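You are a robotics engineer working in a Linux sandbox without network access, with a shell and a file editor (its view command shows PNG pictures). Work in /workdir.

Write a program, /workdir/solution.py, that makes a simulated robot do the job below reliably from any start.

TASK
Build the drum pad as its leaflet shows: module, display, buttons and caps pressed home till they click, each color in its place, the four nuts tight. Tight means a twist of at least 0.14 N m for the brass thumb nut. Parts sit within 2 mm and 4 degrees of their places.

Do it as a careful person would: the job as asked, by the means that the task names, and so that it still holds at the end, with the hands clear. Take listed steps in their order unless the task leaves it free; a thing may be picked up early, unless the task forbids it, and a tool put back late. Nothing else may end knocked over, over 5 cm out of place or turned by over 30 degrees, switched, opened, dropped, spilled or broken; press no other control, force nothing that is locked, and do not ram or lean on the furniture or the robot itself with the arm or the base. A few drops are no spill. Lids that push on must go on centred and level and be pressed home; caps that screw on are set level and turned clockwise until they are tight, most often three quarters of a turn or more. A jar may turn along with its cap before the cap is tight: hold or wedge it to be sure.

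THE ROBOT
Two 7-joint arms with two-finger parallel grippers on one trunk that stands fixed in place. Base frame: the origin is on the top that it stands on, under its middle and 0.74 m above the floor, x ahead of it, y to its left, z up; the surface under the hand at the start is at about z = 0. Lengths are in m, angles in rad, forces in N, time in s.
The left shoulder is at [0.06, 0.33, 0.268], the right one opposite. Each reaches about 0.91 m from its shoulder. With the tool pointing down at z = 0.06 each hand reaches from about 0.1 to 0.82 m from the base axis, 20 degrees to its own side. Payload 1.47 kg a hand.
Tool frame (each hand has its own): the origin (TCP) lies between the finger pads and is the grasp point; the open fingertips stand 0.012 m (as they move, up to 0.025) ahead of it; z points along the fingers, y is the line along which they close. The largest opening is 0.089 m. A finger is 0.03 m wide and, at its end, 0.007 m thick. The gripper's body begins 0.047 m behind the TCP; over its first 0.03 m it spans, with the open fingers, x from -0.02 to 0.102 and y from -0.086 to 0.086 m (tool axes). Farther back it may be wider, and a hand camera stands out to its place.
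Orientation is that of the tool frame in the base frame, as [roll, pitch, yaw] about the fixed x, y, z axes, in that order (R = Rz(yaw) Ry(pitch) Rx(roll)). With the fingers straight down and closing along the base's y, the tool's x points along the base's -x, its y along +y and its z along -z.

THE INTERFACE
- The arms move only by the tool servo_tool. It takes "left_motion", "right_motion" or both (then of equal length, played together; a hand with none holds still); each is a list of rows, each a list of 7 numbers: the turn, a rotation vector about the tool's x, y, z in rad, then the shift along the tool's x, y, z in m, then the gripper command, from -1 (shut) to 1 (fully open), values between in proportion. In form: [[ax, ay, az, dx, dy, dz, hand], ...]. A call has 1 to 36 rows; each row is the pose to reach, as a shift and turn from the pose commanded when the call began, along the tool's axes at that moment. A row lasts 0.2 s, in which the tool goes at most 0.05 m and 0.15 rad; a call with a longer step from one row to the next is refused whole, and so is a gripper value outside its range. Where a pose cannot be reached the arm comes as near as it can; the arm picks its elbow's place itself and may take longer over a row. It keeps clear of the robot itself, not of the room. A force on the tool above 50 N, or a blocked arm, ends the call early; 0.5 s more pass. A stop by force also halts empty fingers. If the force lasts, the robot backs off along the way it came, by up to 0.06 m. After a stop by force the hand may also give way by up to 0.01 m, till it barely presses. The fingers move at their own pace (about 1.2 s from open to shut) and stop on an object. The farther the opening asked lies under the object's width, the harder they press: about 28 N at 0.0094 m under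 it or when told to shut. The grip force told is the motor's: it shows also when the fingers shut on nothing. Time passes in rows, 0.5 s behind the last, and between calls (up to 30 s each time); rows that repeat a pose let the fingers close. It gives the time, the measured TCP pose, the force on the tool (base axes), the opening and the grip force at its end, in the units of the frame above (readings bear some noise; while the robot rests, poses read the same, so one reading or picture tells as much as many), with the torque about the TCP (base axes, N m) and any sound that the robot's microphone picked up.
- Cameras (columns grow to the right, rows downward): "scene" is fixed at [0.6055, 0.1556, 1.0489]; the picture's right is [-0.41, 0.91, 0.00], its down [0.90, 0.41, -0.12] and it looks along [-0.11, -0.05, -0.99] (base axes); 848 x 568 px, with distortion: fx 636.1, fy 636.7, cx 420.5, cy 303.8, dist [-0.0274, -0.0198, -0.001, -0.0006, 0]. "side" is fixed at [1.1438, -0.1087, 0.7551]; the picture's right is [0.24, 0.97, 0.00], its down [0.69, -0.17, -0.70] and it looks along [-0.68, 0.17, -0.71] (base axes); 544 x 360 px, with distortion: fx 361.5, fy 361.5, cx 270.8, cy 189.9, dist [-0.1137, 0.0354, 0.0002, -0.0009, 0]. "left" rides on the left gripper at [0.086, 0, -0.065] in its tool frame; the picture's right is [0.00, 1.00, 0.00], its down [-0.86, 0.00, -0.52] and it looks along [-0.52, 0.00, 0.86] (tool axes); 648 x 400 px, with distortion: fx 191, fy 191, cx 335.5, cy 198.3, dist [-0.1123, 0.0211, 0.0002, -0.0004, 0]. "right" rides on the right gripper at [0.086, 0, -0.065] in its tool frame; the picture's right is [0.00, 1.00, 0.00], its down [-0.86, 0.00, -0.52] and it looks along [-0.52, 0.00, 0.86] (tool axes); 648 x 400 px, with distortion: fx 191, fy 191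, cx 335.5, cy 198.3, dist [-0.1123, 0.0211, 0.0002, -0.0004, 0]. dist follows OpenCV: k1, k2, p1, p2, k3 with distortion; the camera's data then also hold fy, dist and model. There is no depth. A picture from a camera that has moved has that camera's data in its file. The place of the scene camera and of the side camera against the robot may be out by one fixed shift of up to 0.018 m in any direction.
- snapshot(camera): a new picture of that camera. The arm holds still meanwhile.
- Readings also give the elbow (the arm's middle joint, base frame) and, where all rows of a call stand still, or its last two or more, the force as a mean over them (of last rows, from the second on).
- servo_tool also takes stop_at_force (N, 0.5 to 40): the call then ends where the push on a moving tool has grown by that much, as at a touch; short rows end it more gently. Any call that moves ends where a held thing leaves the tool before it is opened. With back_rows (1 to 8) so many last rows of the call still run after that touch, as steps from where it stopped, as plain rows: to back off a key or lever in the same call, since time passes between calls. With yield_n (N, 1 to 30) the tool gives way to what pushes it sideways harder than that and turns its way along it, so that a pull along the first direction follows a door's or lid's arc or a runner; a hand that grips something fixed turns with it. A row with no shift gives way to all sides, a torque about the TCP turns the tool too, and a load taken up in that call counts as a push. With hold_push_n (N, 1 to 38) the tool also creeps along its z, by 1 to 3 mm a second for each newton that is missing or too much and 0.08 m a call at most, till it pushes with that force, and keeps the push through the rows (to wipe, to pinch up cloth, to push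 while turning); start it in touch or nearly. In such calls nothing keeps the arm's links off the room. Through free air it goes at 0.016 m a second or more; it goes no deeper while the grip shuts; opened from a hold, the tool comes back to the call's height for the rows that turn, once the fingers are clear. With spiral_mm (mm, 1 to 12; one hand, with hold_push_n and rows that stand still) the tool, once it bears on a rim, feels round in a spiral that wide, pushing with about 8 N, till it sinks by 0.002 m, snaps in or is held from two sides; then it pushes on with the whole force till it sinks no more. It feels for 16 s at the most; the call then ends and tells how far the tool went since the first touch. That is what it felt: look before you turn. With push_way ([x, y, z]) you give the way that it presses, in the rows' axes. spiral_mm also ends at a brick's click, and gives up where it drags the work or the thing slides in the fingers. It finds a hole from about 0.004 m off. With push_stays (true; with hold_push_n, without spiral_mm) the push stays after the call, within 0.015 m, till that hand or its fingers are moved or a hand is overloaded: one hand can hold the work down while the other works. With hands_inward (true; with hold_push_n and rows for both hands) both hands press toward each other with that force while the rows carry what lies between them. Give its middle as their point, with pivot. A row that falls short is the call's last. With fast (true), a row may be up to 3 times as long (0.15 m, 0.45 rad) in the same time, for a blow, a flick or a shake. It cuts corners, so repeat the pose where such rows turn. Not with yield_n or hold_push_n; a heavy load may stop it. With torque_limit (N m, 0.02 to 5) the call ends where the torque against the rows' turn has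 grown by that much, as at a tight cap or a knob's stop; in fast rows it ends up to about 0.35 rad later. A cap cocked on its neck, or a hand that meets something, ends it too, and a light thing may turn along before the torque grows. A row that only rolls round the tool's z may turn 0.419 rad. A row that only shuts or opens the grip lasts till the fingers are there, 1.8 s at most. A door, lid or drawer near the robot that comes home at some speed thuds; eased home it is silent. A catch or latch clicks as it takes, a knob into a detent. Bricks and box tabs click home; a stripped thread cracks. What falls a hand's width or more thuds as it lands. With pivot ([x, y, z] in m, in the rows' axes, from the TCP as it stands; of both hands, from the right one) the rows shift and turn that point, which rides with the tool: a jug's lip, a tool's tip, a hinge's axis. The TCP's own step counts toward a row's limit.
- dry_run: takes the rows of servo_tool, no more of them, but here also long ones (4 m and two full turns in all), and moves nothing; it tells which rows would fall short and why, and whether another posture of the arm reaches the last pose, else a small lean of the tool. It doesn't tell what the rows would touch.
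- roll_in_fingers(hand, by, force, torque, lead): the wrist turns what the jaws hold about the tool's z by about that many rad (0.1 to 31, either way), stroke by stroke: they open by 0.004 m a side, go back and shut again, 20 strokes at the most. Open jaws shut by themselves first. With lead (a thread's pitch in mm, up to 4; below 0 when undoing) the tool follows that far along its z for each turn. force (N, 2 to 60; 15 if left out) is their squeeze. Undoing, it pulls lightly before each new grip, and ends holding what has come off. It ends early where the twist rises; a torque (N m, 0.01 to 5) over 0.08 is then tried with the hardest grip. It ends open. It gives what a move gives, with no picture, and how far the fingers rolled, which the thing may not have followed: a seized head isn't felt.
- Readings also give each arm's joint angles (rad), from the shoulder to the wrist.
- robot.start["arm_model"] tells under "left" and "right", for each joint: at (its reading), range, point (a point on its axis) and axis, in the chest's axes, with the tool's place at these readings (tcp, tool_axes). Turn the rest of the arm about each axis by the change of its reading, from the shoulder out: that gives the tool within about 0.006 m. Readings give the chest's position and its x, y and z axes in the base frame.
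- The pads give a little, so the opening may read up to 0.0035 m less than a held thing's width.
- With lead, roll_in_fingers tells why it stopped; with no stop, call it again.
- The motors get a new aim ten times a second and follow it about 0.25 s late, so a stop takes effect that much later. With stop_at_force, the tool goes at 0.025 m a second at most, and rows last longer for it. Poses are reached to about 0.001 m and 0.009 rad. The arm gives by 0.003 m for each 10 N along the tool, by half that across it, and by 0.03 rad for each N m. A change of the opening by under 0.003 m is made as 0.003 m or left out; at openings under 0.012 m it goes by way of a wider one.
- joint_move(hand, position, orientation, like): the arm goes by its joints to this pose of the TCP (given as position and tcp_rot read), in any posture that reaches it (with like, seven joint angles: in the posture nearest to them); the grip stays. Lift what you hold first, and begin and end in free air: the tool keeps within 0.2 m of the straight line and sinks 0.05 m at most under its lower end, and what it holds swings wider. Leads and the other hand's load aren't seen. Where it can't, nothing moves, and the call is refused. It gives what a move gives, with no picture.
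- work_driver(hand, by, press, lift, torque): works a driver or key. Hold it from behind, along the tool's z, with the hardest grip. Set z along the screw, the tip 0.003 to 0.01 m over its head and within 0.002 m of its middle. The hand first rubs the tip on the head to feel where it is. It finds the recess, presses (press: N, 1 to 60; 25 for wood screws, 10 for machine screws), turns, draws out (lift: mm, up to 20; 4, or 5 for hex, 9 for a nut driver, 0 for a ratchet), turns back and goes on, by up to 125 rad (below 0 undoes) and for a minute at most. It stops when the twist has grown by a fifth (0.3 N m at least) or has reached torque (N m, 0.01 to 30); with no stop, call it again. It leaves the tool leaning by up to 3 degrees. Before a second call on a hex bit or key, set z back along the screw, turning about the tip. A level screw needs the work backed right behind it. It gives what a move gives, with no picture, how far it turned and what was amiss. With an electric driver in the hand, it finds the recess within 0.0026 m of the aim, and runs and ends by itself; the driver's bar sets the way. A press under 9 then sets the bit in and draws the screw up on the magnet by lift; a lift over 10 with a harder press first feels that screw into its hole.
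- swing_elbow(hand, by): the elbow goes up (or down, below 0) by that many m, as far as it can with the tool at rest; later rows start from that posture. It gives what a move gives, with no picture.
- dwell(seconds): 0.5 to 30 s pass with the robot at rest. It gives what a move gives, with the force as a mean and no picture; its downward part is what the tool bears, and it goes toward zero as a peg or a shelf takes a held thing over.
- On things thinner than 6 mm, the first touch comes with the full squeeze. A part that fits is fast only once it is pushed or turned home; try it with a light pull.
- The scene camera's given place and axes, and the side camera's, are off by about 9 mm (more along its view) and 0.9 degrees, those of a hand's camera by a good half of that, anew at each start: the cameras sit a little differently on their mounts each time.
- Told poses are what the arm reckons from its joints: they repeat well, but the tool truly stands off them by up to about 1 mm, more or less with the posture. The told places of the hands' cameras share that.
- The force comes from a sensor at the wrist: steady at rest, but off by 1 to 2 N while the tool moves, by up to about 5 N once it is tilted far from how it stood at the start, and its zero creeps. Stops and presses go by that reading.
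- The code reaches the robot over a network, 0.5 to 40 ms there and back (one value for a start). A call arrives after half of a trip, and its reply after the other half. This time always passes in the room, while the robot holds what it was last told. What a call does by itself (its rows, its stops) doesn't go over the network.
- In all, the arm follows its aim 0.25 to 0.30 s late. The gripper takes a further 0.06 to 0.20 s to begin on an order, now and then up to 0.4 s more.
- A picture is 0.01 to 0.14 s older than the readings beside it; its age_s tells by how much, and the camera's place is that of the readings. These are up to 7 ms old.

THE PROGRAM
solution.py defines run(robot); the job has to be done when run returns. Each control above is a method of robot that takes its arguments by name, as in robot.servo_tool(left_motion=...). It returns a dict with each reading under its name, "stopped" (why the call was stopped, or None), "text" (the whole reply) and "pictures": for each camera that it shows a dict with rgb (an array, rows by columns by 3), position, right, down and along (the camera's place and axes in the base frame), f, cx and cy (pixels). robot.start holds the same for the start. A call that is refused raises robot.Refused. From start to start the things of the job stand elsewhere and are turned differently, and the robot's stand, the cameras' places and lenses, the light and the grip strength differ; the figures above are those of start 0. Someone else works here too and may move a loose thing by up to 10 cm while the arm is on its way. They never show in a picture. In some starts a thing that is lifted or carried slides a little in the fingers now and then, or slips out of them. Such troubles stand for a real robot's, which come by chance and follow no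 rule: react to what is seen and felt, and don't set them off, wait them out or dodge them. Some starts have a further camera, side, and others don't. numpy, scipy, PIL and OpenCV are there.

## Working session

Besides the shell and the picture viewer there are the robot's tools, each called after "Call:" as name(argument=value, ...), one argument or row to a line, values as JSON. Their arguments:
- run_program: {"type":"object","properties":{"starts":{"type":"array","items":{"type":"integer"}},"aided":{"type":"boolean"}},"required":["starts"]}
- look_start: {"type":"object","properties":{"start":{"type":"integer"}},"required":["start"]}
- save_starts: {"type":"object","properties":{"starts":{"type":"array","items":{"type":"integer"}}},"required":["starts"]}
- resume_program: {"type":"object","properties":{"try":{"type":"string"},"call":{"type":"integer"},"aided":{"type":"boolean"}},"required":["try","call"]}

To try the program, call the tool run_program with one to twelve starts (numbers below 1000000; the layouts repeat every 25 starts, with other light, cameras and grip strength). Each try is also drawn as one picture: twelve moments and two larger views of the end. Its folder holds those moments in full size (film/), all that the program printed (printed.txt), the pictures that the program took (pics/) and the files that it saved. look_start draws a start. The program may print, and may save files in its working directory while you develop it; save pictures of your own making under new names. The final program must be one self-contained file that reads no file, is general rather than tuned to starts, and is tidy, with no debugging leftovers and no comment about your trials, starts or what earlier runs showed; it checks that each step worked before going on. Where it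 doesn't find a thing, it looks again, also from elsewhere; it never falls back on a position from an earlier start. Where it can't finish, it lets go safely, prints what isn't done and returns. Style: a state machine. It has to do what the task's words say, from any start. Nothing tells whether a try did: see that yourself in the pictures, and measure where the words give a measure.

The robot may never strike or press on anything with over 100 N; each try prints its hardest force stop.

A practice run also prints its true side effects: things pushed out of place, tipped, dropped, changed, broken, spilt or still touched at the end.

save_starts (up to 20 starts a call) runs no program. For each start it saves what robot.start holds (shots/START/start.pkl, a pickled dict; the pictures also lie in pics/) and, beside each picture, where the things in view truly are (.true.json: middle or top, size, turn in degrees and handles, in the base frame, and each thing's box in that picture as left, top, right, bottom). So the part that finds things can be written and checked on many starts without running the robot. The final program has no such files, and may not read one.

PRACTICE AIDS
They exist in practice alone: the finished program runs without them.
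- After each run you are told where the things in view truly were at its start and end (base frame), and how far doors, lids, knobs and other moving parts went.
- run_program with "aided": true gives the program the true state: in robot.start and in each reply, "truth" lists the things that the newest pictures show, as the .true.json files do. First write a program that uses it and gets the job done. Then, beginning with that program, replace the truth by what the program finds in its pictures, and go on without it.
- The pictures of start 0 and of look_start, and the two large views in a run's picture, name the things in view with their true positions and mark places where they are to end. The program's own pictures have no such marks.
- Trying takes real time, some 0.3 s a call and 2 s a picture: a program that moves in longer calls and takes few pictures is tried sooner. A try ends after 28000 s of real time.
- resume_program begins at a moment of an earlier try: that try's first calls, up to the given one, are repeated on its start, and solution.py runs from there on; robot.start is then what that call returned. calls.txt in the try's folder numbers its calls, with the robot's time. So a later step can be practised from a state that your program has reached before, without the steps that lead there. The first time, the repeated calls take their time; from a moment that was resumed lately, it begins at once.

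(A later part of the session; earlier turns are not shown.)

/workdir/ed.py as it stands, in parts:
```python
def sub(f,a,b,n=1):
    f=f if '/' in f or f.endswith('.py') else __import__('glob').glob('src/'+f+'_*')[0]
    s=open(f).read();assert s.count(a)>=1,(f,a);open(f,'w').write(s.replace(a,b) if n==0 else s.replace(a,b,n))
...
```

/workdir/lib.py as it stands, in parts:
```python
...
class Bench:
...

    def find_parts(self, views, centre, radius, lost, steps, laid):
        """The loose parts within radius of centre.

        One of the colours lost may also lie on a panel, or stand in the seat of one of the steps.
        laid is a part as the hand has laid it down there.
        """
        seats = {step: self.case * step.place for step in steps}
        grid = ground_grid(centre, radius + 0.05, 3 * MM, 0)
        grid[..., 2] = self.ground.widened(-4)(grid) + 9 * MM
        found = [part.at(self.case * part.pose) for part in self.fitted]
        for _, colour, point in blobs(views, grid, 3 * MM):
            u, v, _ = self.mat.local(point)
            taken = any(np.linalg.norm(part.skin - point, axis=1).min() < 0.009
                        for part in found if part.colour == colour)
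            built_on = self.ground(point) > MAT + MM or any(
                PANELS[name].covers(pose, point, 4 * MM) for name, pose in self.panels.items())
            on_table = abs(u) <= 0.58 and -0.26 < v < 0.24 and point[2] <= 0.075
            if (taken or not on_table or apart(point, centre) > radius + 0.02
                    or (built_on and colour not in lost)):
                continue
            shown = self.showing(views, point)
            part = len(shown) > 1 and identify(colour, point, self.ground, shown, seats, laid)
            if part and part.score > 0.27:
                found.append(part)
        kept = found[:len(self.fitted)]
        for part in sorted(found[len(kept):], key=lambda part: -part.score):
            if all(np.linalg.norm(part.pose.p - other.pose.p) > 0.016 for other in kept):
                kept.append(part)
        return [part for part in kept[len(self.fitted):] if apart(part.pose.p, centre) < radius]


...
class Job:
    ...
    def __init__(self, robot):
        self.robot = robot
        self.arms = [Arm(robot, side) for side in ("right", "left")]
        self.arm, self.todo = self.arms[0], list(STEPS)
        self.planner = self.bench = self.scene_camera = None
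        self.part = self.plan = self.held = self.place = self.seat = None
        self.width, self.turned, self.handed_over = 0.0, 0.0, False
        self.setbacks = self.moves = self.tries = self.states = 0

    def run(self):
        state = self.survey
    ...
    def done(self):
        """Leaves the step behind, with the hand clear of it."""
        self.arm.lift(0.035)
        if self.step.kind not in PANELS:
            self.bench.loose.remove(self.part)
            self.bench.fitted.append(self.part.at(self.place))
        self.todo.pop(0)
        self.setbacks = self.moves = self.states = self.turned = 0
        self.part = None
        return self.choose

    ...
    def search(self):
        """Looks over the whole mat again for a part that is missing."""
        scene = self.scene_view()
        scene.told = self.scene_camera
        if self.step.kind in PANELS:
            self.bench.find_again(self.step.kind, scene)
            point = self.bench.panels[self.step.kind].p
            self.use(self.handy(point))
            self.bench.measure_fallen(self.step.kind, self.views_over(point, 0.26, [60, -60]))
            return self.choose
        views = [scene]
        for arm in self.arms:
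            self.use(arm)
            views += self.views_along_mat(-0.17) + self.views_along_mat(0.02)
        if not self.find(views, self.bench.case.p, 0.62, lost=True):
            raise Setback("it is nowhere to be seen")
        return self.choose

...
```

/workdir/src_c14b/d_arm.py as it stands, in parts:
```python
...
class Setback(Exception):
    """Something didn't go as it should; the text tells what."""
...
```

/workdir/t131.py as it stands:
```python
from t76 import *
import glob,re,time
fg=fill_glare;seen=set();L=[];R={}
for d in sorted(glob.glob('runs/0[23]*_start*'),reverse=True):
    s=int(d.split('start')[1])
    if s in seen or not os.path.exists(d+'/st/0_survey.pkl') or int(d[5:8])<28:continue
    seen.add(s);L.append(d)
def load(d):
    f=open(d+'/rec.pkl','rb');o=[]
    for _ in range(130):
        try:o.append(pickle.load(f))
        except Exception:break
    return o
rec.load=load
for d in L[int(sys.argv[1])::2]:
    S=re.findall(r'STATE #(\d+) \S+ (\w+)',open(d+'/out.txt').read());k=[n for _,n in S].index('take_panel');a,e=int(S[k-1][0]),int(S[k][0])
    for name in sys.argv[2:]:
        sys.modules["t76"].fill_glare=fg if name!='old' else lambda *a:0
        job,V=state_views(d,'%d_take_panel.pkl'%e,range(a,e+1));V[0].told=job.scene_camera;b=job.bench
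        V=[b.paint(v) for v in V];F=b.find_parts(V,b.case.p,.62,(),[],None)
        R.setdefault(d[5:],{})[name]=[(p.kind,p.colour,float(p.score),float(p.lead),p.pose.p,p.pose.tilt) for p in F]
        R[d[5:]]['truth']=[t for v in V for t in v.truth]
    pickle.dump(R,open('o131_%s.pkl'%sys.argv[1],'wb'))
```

```bash
cd /workdir && cat src/c_view.py; cat ed.py build.sh e1.py sm
```

```text
# ------------------------------------------------------------------------------------------------
# Pictures
# ------------------------------------------------------------------------------------------------

class View:
    """A picture with its camera. A hand camera's place follows from the tool's and its mount."""

    def __init__(self, picture, arm=None):
        self.rgb = np.asarray(picture["rgb"], np.float32)
        self.focus = np.array([picture["f"], picture.get("fy", picture["f"])])
        self.middle = np.array([picture["cx"], picture["cy"]])
        self.lens = np.array(picture.get("dist", np.zeros(5)), float)
        self.told = Pose(picture["position"],
                         np.stack([picture[k] for k in ("right", "down", "along")], 1))
        self.arm, self.reading = arm, arm.reading if arm else None
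        self.boxes = hand_boxes(arm.opening)[:7] if arm else []
        self.tints = self.shade = self.fields = None
        self.mask_hand()

    def mask_hand(self):
        clear = np.ones(self.rgb.shape[:2], np.uint8)
        for low, high in self.boxes:
            corners = self.project(self.tool(box_points(low, high, 0.02)))
            cv2.fillConvexPoly(clear, cv2.convexHull(corners.astype(np.int32)), 0)
        self.clear = cv2.erode(clear, np.ones((5, 5)), borderValue=0)

    @property
    def tool(self):
        return self.reading.shifted(self.arm.bias)

    def in_tool_frame(self):
        view = copy.copy(self)
        view.reading = Pose(-self.arm.bias)
        return view

    def hide(self, points):
        """Leaves out what these points cover."""
        pixels = self.project(points).astype(np.int32)
        cv2.fillConvexPoly(self.clear, cv2.convexHull(pixels), 0)
        self.clear = cv2.erode(self.clear, np.ones((3, 3)))

    @property
    def camera(self):
        return self.tool * self.arm.mount if self.arm else self.told

    def project(self, points, camera=None):
        local = (camera or self.camera).local(points)
        flat = local[..., :2] / np.maximum(local[..., 2:], 1e-3)
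        flat = flat / np.maximum(np.linalg.norm(flat, axis=-1, keepdims=True) / 3, 1)
        return self._distort(flat) * self.focus + self.middle

    def _distort(self, flat):
        k1, k2, p1, p2, k3 = self.lens
        x, y = flat[..., 0], flat[..., 1]
        r2 = x * x + y * y
        gain = 1 + r2 * (k1 + r2 * (k2 + r2 * k3))
        return np.stack([x * gain + 2 * p1 * x * y + p2 * (r2 + 2 * x * x),
                         y * gain + 2 * p2 * x * y + p1 * (r2 + 2 * y * y)], -1)

    def sample(self, pixels, layer=None):
        """Values of the picture, or of a layer of its size, at pixels of any shape."""
        layer = self.rgb if layer is None else layer
        flat = np.asarray(pixels, np.float32).reshape(-1, 2)
        padded = np.resize(flat, (len(flat) // 512 + 1, 512, 2))
        values = cv2.remap(layer, padded, None, cv2.INTER_LINEAR)
        values = values.reshape(-1, *layer.shape[2:])[:len(flat)]
        return values.reshape(np.shape(pixels)[:-1] + layer.shape[2:])

    def tint(self, pixels, colour):
        """How much these pixels have that colour, from 0 to 1."""
        return self.sample(pixels, self.tints[colour]) / np.float32(255)

    def sees(self, points):
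        """Whether points lie in the useful part of the picture and not behind the hand."""
        ahead = unit(self.camera.local(points))[..., 2] > 0.52
        return ahead & (self.sample(self.project(points), self.clear) > 0)

    def trace(self, edges, reach, masked=True):
        """For edge samples, the nearby picture edge: its pixel, the normal, whether it's found."""
        points = edges[:, :3]
        pixels = self.project(points)
        along = unit(self.project(points + edges[:, 3:] * 1e-4) - pixels)
        normal = along[:, ::-1] * [1, -1]
        steps = np.arange(-reach - 1, reach + 1.01, 0.5)
        comb = pixels[:, None] + steps[:, None] * normal[:, None]
        profile = sum(self.sample(comb + k * along[:, None]) for k in (-1, 0, 1)) / 3
        slope = np.linalg.norm(profile[:, 2:] - profile[:, :-2], axis=2)
        steps = steps[2:-2]
        before, here, after = slope[:, :-2], slope[:, 1:-1], slope[:, 2:]
        merit = here * (here >= before) * (here >= after) * np.exp(-0.5 * (steps / reach) ** 2)
        best = (np.arange(len(points)), merit.argmax(1))
        bend = np.minimum(before[best] - 2 * here[best] + after[best], -1e-3)
        offset = steps[best[1]] + np.clip(0.25 * (before[best] - after[best]) / bend, -0.5, 0.5)
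        found = (merit[best] > 3.5) & (self.sees(points) | (not masked))
        return pixels + offset[:, None] * normal, normal, found


def ground_grid(centre, half, cell, z):
    """Points of a level square grid; x grows with the columns and y with the rows."""
    ticks = np.arange(-int(half / cell), int(half / cell) + 1) * cell
    x, y = np.meshgrid(centre[0] + ticks, centre[1] + ticks)
    return np.stack([x, y, np.full_like(x, z)], -1)


def edge_field(view, grid):
    """Edges of the picture laid onto a grid, as cosine and sine of twice their direction."""
    top = view.sample(view.project(grid))
    top = np.log(cv2.GaussianBlur(top, (0, 0), 0.7) + 25)
    dx, dy = (cv2.Sobel(top, -1, *order, scale=1 / 8) for order in ((1, 0), (0, 1)))
    field = np.stack([(dy * dy - dx * dx).sum(2), -2 * (dx * dy).sum(2)], -1)
    field /= np.linalg.norm(field, axis=2, keepdims=True) + 0.05 ** 2
    seen = cv2.erode(view.sees(grid).astype(np.uint8), np.ones((3, 3)))
    return cv2.GaussianBlur(field * seen[..., None], (0, 0), 0.7)


def search_panel(panel, view, centre, radius, yaws, cell):
    """The level pose at centre's height, within radius and at one of yaws, that suits best."""
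    margin = int(np.hypot(*panel.size) / 2 / cell) + 2
    half = (int(radius / cell) + margin + 0.5) * cell
    layers = [(edge_field(view, ground_grid(centre, half, cell, centre[2] + z)),
               panel.edges[np.isclose(panel.edges[:, 2], z)]) for z in np.unique(panel.edges[:, 2])]
    grid = ground_grid(centre, half, cell, centre[2])
    tint = np.where(view.sees(grid), panel.tint(view.sample(view.project(grid))), 0.3)
    size = len(grid) - 2 * margin

    def gathered(layer, points, pose):
        cells = np.round(pose(points)[:, :2] / cell).astype(int) + margin
        return (layer[row:row + size, column:column + size] for column, row in cells)

    best, best_score = None, -np.inf
    for yaw in yaws:
        pose = Pose.flat((0, 0, 0), yaw)
        score = 0
        for field, edges in layers:
            double = 2 * (np.arctan2(edges[:, 4], edges[:, 3]) + yaw)
            ways = np.c_[np.cos(double), np.sin(double)].astype(np.float32)
            for patch, way in zip(gathered(field, edges[:, :3], pose), ways):
                score = score + patch[..., 0] * way[0] + patch[..., 1] * way[1]
        share = sum(gathered(tint, panel.face, pose)) / len(panel.face)
        score = score / len(panel.edges) * (0.2 + share)
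        row, column = np.unravel_index(score.argmax(), score.shape)
        if score[row, column] > best_score:
            best, best_score = Pose.flat(grid[row + margin, column + margin], yaw), score.max()
    return best


def edge_misfit(view, points, traced, camera=None):
    pixels, normal, found = traced
    return ((view.project(points, camera) - pixels) * normal).sum(1)[found]


LEVEL = np.array([0.02, 0.02, 1e-5, 1e-5, 1e-5, 0.2])
LIFTED = np.array([0.02, 0.02, 0.005, 1e-5, 1e-5, 0.2])
LOOSE = np.array([0.02, 0.02, 0.005, 0.05, 0.05, 0.2])
ADRIFT = np.array([0.03, 0.03, 0.02, 0.2, 0.2, 0.2])


def fit_edges(edges, pose, views, freedom=LEVEL, reaches=(4, 2.5, 1.5, 1.5)):
    """Fits a pose to the pictures' edges. Gives it and the share of seen edges that agree."""
    start = pose
    for reach in reaches:
        traced = [view.trace(placed(edges, pose), reach) for view in views]
        moved = start.step_to(pose)

        def residuals(step):
            points = pose.nudged(step)(edges[:, :3])
            return np.concatenate([edge_misfit(v, points, t) for v, t in zip(views, traced)])

        step = least_squares(residuals, 6, lambda s: (moved + s) / freedom, 0.2 + reach / 5, 3)
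        agree = (np.abs(residuals(step)) < 0.8).sum()
        pose = pose.nudged(step)
    seen = sum(view.sees(pose(edges[:, :3])).sum() for view in views)
    return pose, agree / max(seen, 0.25 * len(edges))


def find_panel(name, view, near):
    """A panel's pose in one close picture and the share of its edges that agree."""
    panel, fits = PANELS[name], []
    yaws = near.yaw + np.arange(-6, 7, 1.5) * DEG
    for rise in (0, -6 * MM, 6 * MM, -12 * MM, 12 * MM):
        rough = search_panel(panel, view, near.p + UP * rise, 0.08, yaws, 2 * MM)
        fits.append(fit_edges(panel.edges, rough, [view], LOOSE, (5, 3, 2, 1.5)))
        if fits[-1][1] > 0.8:
            break
    return max(fits, key=lambda fit: fit[1])


def right_way_round(name, views, near):
    """A panel's rough pose, or that pose turned half round if the close views show it so."""
    return max(near, near * Pose.flat((0, 0, 0), np.pi),
               key=lambda way: sum(find_panel(name, view, way)[1] for view in views))


def find_held_panel(name, view, near):
    """The pose of a panel in or under the fingers, and the share of its edges that agree."""
    fits = []
    for shift in around(3, 6):
        fits.append(fit_edges(PANELS[name].edges, near.shifted(shift), [view], LOOSE,
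                              (8, 5, 3, 2, 1.5, 1.2)))
        if fits[-1][1] > 0.8:
            break
    return max(fits, key=lambda fit: fit[1])


def find_fallen_panel(name, views, near):
    """The pose of a panel that may lie askew, and the share of its edges that agree."""
    panel, fits = PANELS[name], []
    yaws = near.yaw + np.add.outer([0, 180], np.arange(-12, 13, 2)) * DEG
    starts = [search_panel(panel, views[0], near.at_height(z).p, 0.04, way, 2.5 * MM)
              for z in (0.02, 0.04, 0.06) for way in yaws]
    for tilt in np.vstack([around(170, 6), around(400, 8)[1:]]):
        fits += [fit_edges(panel.edges, start.nudged(np.r_[0, 0, 0, tilt]), views, ADRIFT,
                           (12, 8, 5, 3, 2, 1.2)) for start in starts]
        if max(share for _, share in fits) > 0.8:
            break
    return max(fits, key=lambda fit: fit[1])


def adjust(arm, panels, traces, tips, noise):
    """One fit of mount, arm height and panels to traced edges. Gives the panels and the misfit."""
    off = np.r_[MOUNT.step_to(arm.mount), arm.bias[2]]

    def unpack(x):
        return arm.mount.nudged(x[:6]), UP * x[6], {
            name: panels[name].nudged(np.r_[step[:2], 0, 0, 0, step[2]])
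            for name, step in zip(panels, x[7:].reshape(-1, 3))}

    def residuals(x):
        mount, rise, poses = unpack(x)
        points = {name: pose(PANELS[name].edges[:, :3]) - rise for name, pose in poses.items()}
        return np.concatenate(
            [edge_misfit(v, points[name], t, v.tool * mount) for v, name, t in traces]
            + [edge_misfit(v, v.tool(FINGERTIPS[:, :3]), t, v.tool * mount) for v, t in tips])

    x = least_squares(residuals, 7 + 3 * len(panels), lambda x: (off + x[:7]) / MOUNT_SPREAD, noise)
    misfit = np.percentile(np.abs(residuals(x)), 75)
    arm.mount, rise, panels = unpack(x)
    arm.bias = arm.bias + rise
    return panels, misfit


def calibrate(arm, views, shown, panels):
    """Calibrates a hand's camera on its views, of which each shows the named panel well or None."""
    traces = []
    for view, name in zip(views, shown):
        pose, share = find_panel(name, view, panels[name]) if name else (None, 0)
        if share > 0.72:
            traces.append((view, name, view.trace(placed(PANELS[name].edges, pose), 1.5)))
    if len(traces) < 2:
        return panels, np.inf
    panels, misfit = adjust(arm, {name: panels[name] for _, name, _ in traces}, traces, [], 5)
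    for reach in (5, 3, 2, 1.5):
        for view in views:
            view.mask_hand()
        traces = [(view, name, view.trace(placed(PANELS[name].edges, pose), reach))
                  for view in views for name, pose in panels.items()]
        tips = [(view, view.trace(placed(FINGERTIPS, view.tool), reach, False)) for view in views]
        panels, misfit = adjust(arm, panels, [t for t in traces if t[2][2].sum() > 20], tips,
                                0.2 + reach / 5)
    return panels, misfit


def sub(f,a,b,n=1):
    f=f if '/' in f or f.endswith('.py') else __import__('glob').glob('src/'+f+'_*')[0]
    s=open(f).read();assert s.count(a)>=1,(f,a);open(f,'w').write(s.replace(a,b) if n==0 else s.replace(a,b,n))
def between(f,a,b,new):
    f=f if '/' in f or f.endswith('.py') else __import__('glob').glob('src/'+f+'_*')[0]
    s=open(f).read();i=s.index(a);j=s.index(b,i+1);open(f,'w').write(s[:i]+new+s[j:])
#!/bin/bash
# ./build.sh [extra.py ...] -> solution.py ; always also lib.py
cd /workdir; cat src/*.py > lib.py; cat lib.py "$@" > solution.py
STOP=lambda job,name: job.robot.clock>2600
#!/usr/bin/env python3
# sm RUN : one summary per start
import sys,glob,re
for d in sorted(glob.glob('runs/%03d_start*'%int(sys.argv[1])),key=lambda d:int(d.split('start')[1])):
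    if len(sys.argv)>2 and d.split('start')[1] not in sys.argv[2:]:continue
    L=open(d+'/out.txt').read().splitlines();n=0;ev=[];step='';presses=0;name=''
    for l in L:
        m=re.match(r'\s+#(\d+) ',l)
        if m:n=int(m[1])
        if l.startswith('STATE'):
            w=l.split();name=w[3];step=' '.join(w[5:-2]).replace(' at ','').replace(', ',',')
            if name=='search':ev.append('#%d search %s'%(n,step))
        if l.startswith('SETBACK'):ev.append('#%d %s %s: %s'%(n,name,step,re.sub(r'SETBACK the \w+( \w+ at \(.*?\))? ','',l)))
        if m and re.search('arm le|lean|would meet|blocked|left the|thud|crack|out of reac',l) and not (ev and ev[-1].startswith('  ') and n-int(ev[-1].split()[0][1:])<6):ev.append('  #%d %s'%(n,l[l.rfind('{'):][:130]))
        if l.startswith('  held'):presses=0
        if l.startswith('  pressed'):presses+=1
        if l.startswith('  height') and presses>1:ev.append('#%d hops %d %s'%(n,presses,step))
        if 'REFUSED' in l or 'Error' in l:ev.append(l[:200])
    print('==',d,L[-2][:70],'|',L[-1]);print('\n'.join(ev[:40]))
```

```bash
cd /workdir && cp -r src src_c15a && cat > p1.py <<'EOF'
from ed import *
sub('f','''    def find_parts(self, views, centre, radius, lost, steps, laid):
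        """The loose parts within radius of centre.

        One of the colours lost may also lie on a panel, or stand in the seat of one of the steps.
        laid is a part as the hand has laid it down there.
        """''','''    def find_parts(self, views, centre, radius, lost, steps, laid, leeway):
        """The loose parts within radius of centre.

        One of the colours lost may also lie on a panel, or stand in the seat of one of the steps,
        and may score less than usual by leeway. laid is a part as the hand has laid it down there.
        """''')
sub('f','''            if part and part.score > 0.27:''','''            if part and part.score > 0.27 - leeway * (colour in lost):''')
sub('h','''                                      steps, laid)''','''                                      steps, laid, 0.04 * min(self.misses, 3))''')
sub('h','''        self.setbacks = self.moves = self.tries = self.states = 0

''','''        self.setbacks = self.misses = self.moves = self.tries = self.states = 0

''')
sub('h','''        self.setbacks = self.moves = self.states = self.turned = 0''','''        self.setbacks = self.misses = self.moves = self.states = self.turned = 0''')
sub('h','''lost=True):
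            raise Setback("it is nowhere to be seen")''','''lost=True):
            self.misses += 1
            raise Setback("it is nowhere to be seen")''')
EOF
python3 p1.py && diff -r src src_c15a; grep -n "find_parts" dev.py t76.py t131.py; cat src/d_arm.py
```

```text
diff -r src/f_bench.py src_c15a/f_bench.py
208c208
<     def find_parts(self, views, centre, radius, lost, steps, laid, leeway):
---
>     def find_parts(self, views, centre, radius, lost, steps, laid):
211,212c211,212
<         One of the colours lost may also lie on a panel, or stand in the seat of one of the steps,
<         and may score less than usual by leeway. laid is a part as the hand has laid it down there.
---
>         One of the colours lost may also lie on a panel, or stand in the seat of one of the steps.
>         laid is a part as the hand has laid it down there.
230c230
<             if part and part.score > 0.27 - leeway * (colour in lost):
---
>             if part and part.score > 0.27:
diff -r src/h_job.py src_c15a/h_job.py
27c27
<         self.setbacks = self.misses = self.moves = self.tries = self.states = 0
---
>         self.setbacks = self.moves = self.tries = self.states = 0
110c110
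<                                       steps, laid, 0.04 * min(self.misses, 3))
---
>                                       steps, laid)
196c196
<         self.setbacks = self.misses = self.moves = self.states = self.turned = 0
---
>         self.setbacks = self.moves = self.states = self.turned = 0
256d255
<             self.misses += 1
t131.py:20:        V=[b.paint(v) for v in V];F=b.find_parts(V,b.case.p,.62,(),[],None)
# ------------------------------------------------------------------------------------------------
# The arms
# ------------------------------------------------------------------------------------------------

WRIST = np.array([0, 0, -0.25])
BRISK = (0.08, 0.3)
CARRYING = (0.035, 0.25)
STEADY = (0.03, 0.14)
SLOW = (0.005, 0.1)
FEELING = (0.002, 0.1)
ELBOW_HELD = [0, 1, 3, 4, 5, 6]


class Setback(Exception):
    """Something didn't go as it should; the text tells what."""


class FellShort(Setback):
    """An arm couldn't get to where it was sent."""


class Arm:
    """One arm: its readings, the pose last commanded (aim), its kinematics and its moves."""

    def __init__(self, robot, side):
        self.robot, self.side = robot, side
        chest = Pose(robot.start["chest position"], np.transpose(robot.start["chest axes"]))
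        model = robot.start["arm_model"][side]
        self.zero, self.limits = np.array(model["at"]), np.array(model["range"])
        self.pivots, self.hinges = chest(model["point"]), unit(model["axis"] @ chest.R.T)
        tool_axes = turn(turn_vector(np.transpose(model["tool_axes"])))
        self.tool = chest * Pose(model["tcp"], tool_axes)
        self.shoulder, self.senses = self.pivots[0], np.sign(self.hinges[:, 2])
        outward = np.sign(self.shoulder[1]) * 25 * DEG
        self.home = Pose(self.shoulder + 0.27 * level(outward), pointing(outward)).at_height(0.36)
        self.mount, self.bias, self.grip = MOUNT, np.zeros(3), FULL_OPENING
        self.missed, self.clicked, self.leaflet_top = [], False, UP[None]
        self.read(robot.start)
        self.aim = self.pose

    def read(self, reply):
        def value(name):
            return np.array(reply[f"{self.side}_{name}"], float)

        axes = Rotation.from_euler("xyz", value("tcp_rot")).as_matrix()
        self.reading = Pose(value("position"), axes)
        self.joints, self.opening = value("joint angles"), float(value("gripper_width"))
        self.force = value("ft_force")
        self.clicked |= any(sound in str(reply.get("heard")) for sound in ("snap", "click"))
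        return reply

    @property
    def pose(self):
        return self.reading.shifted(self.bias)

    @property
    def twist(self):
        """How far the last joint has turned the camera's side to the left."""
        return self.joints[6] * self.senses[6]

    def look(self):
        return View(self.robot.snapshot(camera=self.side)["pictures"][self.side], self)

    def azimuth(self, point):
        return heading(point - self.shoulder)

    def forward(self, joints):
        """For rows of joint angles: the tool's poses, and a point and the axis of each joint."""
        link, points, axes = Poses(0 * joints[:, :3], [np.eye(3)] * len(joints)), [], []
        for pivot, hinge, angles in zip(self.pivots, self.hinges, (joints - self.zero).T):
            points.append(link.p + link.R @ pivot)
            axes.append(link.R @ hinge)
            turned = link.R @ Rotation.from_rotvec(np.outer(angles, hinge)).as_matrix()
            link = Poses(points[-1] - turned @ pivot, turned)
        return link * self.tool, np.stack(points, 1), np.stack(axes, 1)

    def approach(self, joints, places, axes, free=slice(7)):
        """Joint angles one least step nearer to these tool poses, and how far off they were."""
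        reached, points, hinges = self.forward(joints)
        error = np.c_[places - reached.p, turn_vector(axes @ reached.R.transpose(0, 2, 1))]
        slope = np.concatenate([np.cross(hinges, reached.p[:, None] - points), hinges], 2)[:, free]
        step = np.linalg.solve(slope @ slope.transpose(0, 2, 1) + 1e-4 * np.eye(slope.shape[1]),
                               slope @ error[..., None])[..., 0]
        joints = joints.copy()
        joints[:, free] += step / np.maximum(1, np.abs(step).max(1, keepdims=True) / 0.5)
        return joints, np.abs(error).max(1)

    def spare(self, joints):
        return np.minimum(joints - self.limits[:, 0], self.limits[:, 1] - joints).min(1)

    def gap(self, joints):
        """How far the upper arm, its bulge at the shoulder and the forearm keep off the leaflet."""
        _, points, axes = self.forward(joints)
        share = np.linspace(0, 1, 12)[:, None]

        def link(first, last, share):
            return points[:, [first]] + share * (points[:, [last]] - points[:, [first]])

        inward = -np.sign(self.shoulder[1]) * axes[:, [1]]
        links = [(link(1, 2, share), 0.045),
                 (link(1, 2, 0.565 * share - 0.065) + inward * (0.053 + 0.036 * share),
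                  0.044 + 0.031 * share),
                 (link(3, 5, share), 0.065 + 0.04 * ramp(np.abs(joints[:, 4, None, None]), 0.2, 1))]
        gaps = [np.linalg.norm(middle[:, :, None] - self.leaflet_top, axis=3) - radius
                for middle, radius in links]
        return np.min(gaps, (0, 2, 3))

    def polar(self, tools):
        """The wrist's radius and azimuth about the shoulder, and the tool's angles from there."""
        wrist = tools.p + tools.R @ WRIST
        yaw, lean, roll = pointing_angles(tools.R)
        azimuth = self.azimuth(wrist)
        return np.array([apart(wrist, self.shoulder), azimuth, wrap(yaw - azimuth), lean, roll])

    def postures(self, tools):
        """Joint angles with the elbow high for these poses, and which are in easy reach."""
        _, azimuth, twist, lean, roll = self.polar(tools)
        joints = np.tile([0, 0, 0, 1.6, 0, np.pi - 1.6, 0], (len(tools), 1))
        joints[:, 0], joints[:, 6] = azimuth * self.senses[0], twist * self.senses[6]
        for share in np.minimum(np.arange(15) / 7, 1):
            axes = pointing(azimuth + twist, lean * share, roll * share)
            places = tools.p + (tools.R - axes) @ WRIST
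            joints, error = self.approach(joints, places, axes, ELBOW_HELD)
        easy = ((error < MM) & (self.spare(joints) > 0.1) & (joints[:, 1] > -1)
                & (joints[:, 3] > 0.4) & (joints[:, 5] > 0.3))
        for pose in self.missed:
            easy &= (np.linalg.norm(tools.p - pose.p, axis=1) > 0.08) | (
                (tools.R * pose.R).sum((1, 2)) < 1 + 2 * np.cos(0.3))
        return joints, easy

    def arc(self, goal, ease=0):
        """A way round the shoulder to goal. With ease, the arm is drawn in and righted on it."""
        ends = self.polar(Poses.of(self.aim, goal))
        ends[2, 0] = self.twist + wrap(ends[2, 0] - self.twist)
        share = np.linspace(0, 1, 25)
        radius, azimuth, twist, lean, roll = ends[:, :1] + share * np.diff(ends)
        bow = ease * np.sin(np.pi * share)
        axes = pointing(azimuth + twist, lean * (1 - bow), roll * (1 - bow))
        wrist = self.shoulder + (radius + bow * (0.42 - radius) / 2)[:, None] * level(azimuth)
        places = wrist - axes @ WRIST
        places[:, 2] = self.aim.p[2] + share * (goal.p[2] - self.aim.p[2])
        return Poses(places, axes)

    def play(self, poses, **options):
        """Runs through poses, one a row. True if it was stopped on the way."""
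        command = float(np.clip(2 * self.grip / FULL_OPENING - 1, -1, 1))
        for first in range(0, len(poses), 36):
            rows, last = [], np.zeros(3)
            for pose in poses[first:first + 36]:
                vector = turn_vector(self.aim.R.T @ pose.R)
                last = min(vector, vector - 2 * np.pi * unit(vector),
                           key=lambda v: np.linalg.norm(v - last))
                rows.append([*map(float, last), *map(float, self.aim.local(pose.p)), command])
            if self.heed(self.robot.servo_tool(**{f"{self.side}_motion": rows}, **options), pose):
                return True
        return False

    def go_by_joints(self, joints):
        """In free air, takes the posture nearest to joints that has the tool at its aim."""
        angles = Rotation.from_matrix(self.aim.R).as_euler("xyz")
        reply = self.robot.joint_move(hand=self.side, position=(self.aim.p - self.bias).tolist(),
                                      orientation=angles.tolist(), like=joints.tolist())
        if self.heed(reply, self.aim):
            raise Setback(f"the {self.side} arm was stopped on its way")

    def heed(self, reply, goal):
        """Takes in the reply to a move to goal. True if it was stopped."""
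        self.read(reply)
        self.aim = self.pose if reply["stopped"] else goal
        if "left the tool" in str(reply["stopped"]):
            raise Setback("it left the fingers")
        return bool(reply["stopped"])

    @staticmethod
    def spaced(path, pace):
        """Picks rows from a finely sampled path, evenly and no farther apart than pace allows."""
        steps = np.array([a.step_to(b) for a, b in zip(path, path[1:])])
        lengths = (np.linalg.norm(steps.reshape(-1, 2, 3), axis=2) / pace).max(1) + 1e-9
        gone, rows = np.r_[0, np.cumsum(lengths)], []
        for mark in np.linspace(0, gone[-1], int(np.ceil(gone[-1])) + 1)[1:]:
            k = min(np.searchsorted(gone, mark), len(steps)) - 1
            rows.append(path[k].nudged(steps[k] * (mark - gone[k]) / lengths[k]))
        return rows

    def move(self, goal, pace=STEADY, **options):
        """A short, straight move. True if it was stopped."""
        return self.play(self.spaced([self.aim, goal], pace), **options)

    def lift(self, by):
        return self.move(self.aim.raised(by))

    def lower(self, by, force, pace=FEELING):
        """Goes down by so much, or till it touches with that force. True if it touched."""
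        return self.move(self.aim.raised(-by), pace, stop_at_force=force)

    def before_sag(self, rows):
        """How many of the rows can be run before the elbow sinks aside or nears the leaflet."""
        joints = self.joints[None]
        for count, pose in enumerate(rows):
            for _ in range(2):
                joints, _ = self.approach(joints, pose.p, pose.R)
            if abs(joints[0, 2]) > 0.55 or self.gap(joints)[0] < 0.02:
                return count
        return len(rows)

    def right_elbow(self):
        """With the tool at rest in free air, swings the elbow upright or away from the leaflet."""
        joints, ways, scores = np.tile(self.joints, (2, 1)), [], []
        possible = np.ones(2, bool)
        for swing in np.linspace(self.joints[2], [-0.35, 0.35], 30):
            joints = np.c_[joints[:, :2], swing, joints[:, 3:]]
            for _ in range(2):
                joints, error = self.approach(joints, self.aim.p, self.aim.R, ELBOW_HELD)
            possible &= (error < MM) & (self.spare(joints) > 0.08) | (not ways)
            ways.append(joints)
            score = np.minimum(self.gap(joints), 0.03) - 0.01 * np.abs(swing)
            scores.append(np.where(possible, score, -1))
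        last, side = np.unravel_index(np.argmax(scores), np.shape(scores))
        way = np.array(ways)[:last + 1, side]
        while abs(way[-1, 2] - way[0, 2]) > 0.08:
            astray = np.linalg.norm(self.forward((way + way[0]) / 2)[0].p - self.aim.p, axis=1)
            way = way[max(1, (np.maximum.accumulate(astray) < 6 * MM).sum() - 1):]
            self.go_by_joints(way[0])

    def follow(self, path, goal, pace):
        """Goes up to a path, along it and down to goal, and rights the elbow on it as needed."""
        def rows_of(*leg):
            still = all(pose.near(leg[0], 0.1 * MM, 0.001) for pose in leg)
            return [] if still else self.spaced(leg, pace) + [leg[-1]]

        up, along, down = rows_of(self.aim, path[0]), rows_of(*path), rows_of(path[-1], goal)
        rows, least = up + along + down or [goal], len(up)
        while rows:
            count = self.before_sag(rows)
            if len(rows) == len(down):
                count = len(rows)
            sagging = count < len(rows)
            if sagging:
                count = min(max(count, least), len(rows) - len(down))
            if self.play(rows[:count], fast=pace is not STEADY):
                raise Setback(f"the {self.side} arm was stopped on its way")
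            if sagging:
                with contextlib.suppress(self.robot.Refused):
                    self.right_elbow()
            rows, least = rows[count:], 1
        if not self.pose.near(goal, 2 * MM, 0.015):
            self.play([goal] * 2)
        if not self.pose.near(goal, 2 * MM, 0.015) and self.pose.near(goal, 15 * MM, 0.1):
            self.aim = self.pose
            self.move(goal)
        if not self.pose.near(goal, 3 * MM, 0.03):
            self.aim = self.pose
            self.missed.append(goal)
            raise FellShort(f"the {self.side} arm fell short")

    def settle(self, goal, distance=0.45 * MM, angle=0.012):
        """Sinks a little, and takes out what the readings show it to be off the line above goal."""
        for _ in range(3):
            step = self.pose.step_to(goal)
            step[3:] *= np.linalg.norm(step[3:]) > angle
            if np.linalg.norm(step[:2]) < distance and not step[3:].any():
                break
            self.move(self.aim.nudged(np.r_[0.7 * step[:2], -MM, 0.7 * step[3:]]))

    def open_to(self, opening):
        self.grip = opening
        self.play([self.aim])

    def press(self, forces, floor):
        """Presses down in stages, giving way sideways, till it clicks or the tool is at floor.

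        forces(z) is the most that it may press with at the height z. It ends without load.
        """
        zero = self.force
        self.lower(self.pose.p[2] - floor, 4, (0.003, 0.1))
        for _ in range(30):
            push, z = self.force - zero, self.pose.p[2]
            if self.clicked or push[2] > forces(z) - 1 or z < floor:
                break
            depth = np.clip((forces(z) - push[2]) / 3.5, 0.7, 3.5)
            self.move(self.aim.shifted(np.r_[push[:2] / 7, -depth] * MM))
        self.move(self.pose)

    def roll_to(self, twist, step=0.41, **options):
        """Turns about the tool's axis till the last joint stands at twist. True if stopped."""
        angles = np.linspace(0, self.twist - twist, int(abs(self.twist - twist) / step) + 2)[1:]
        return self.play([self.aim * Pose.flat((0, 0, 0), a) for a in angles], **options)

    def unwind(self):
        """In free air, brings the joints back to the usual posture if they have left it."""
        joints = self.postures(Poses.of(self.pose))[0][0]
        if np.abs(joints - self.joints).max() > 1.3:
            self.go_by_joints(joints)
```

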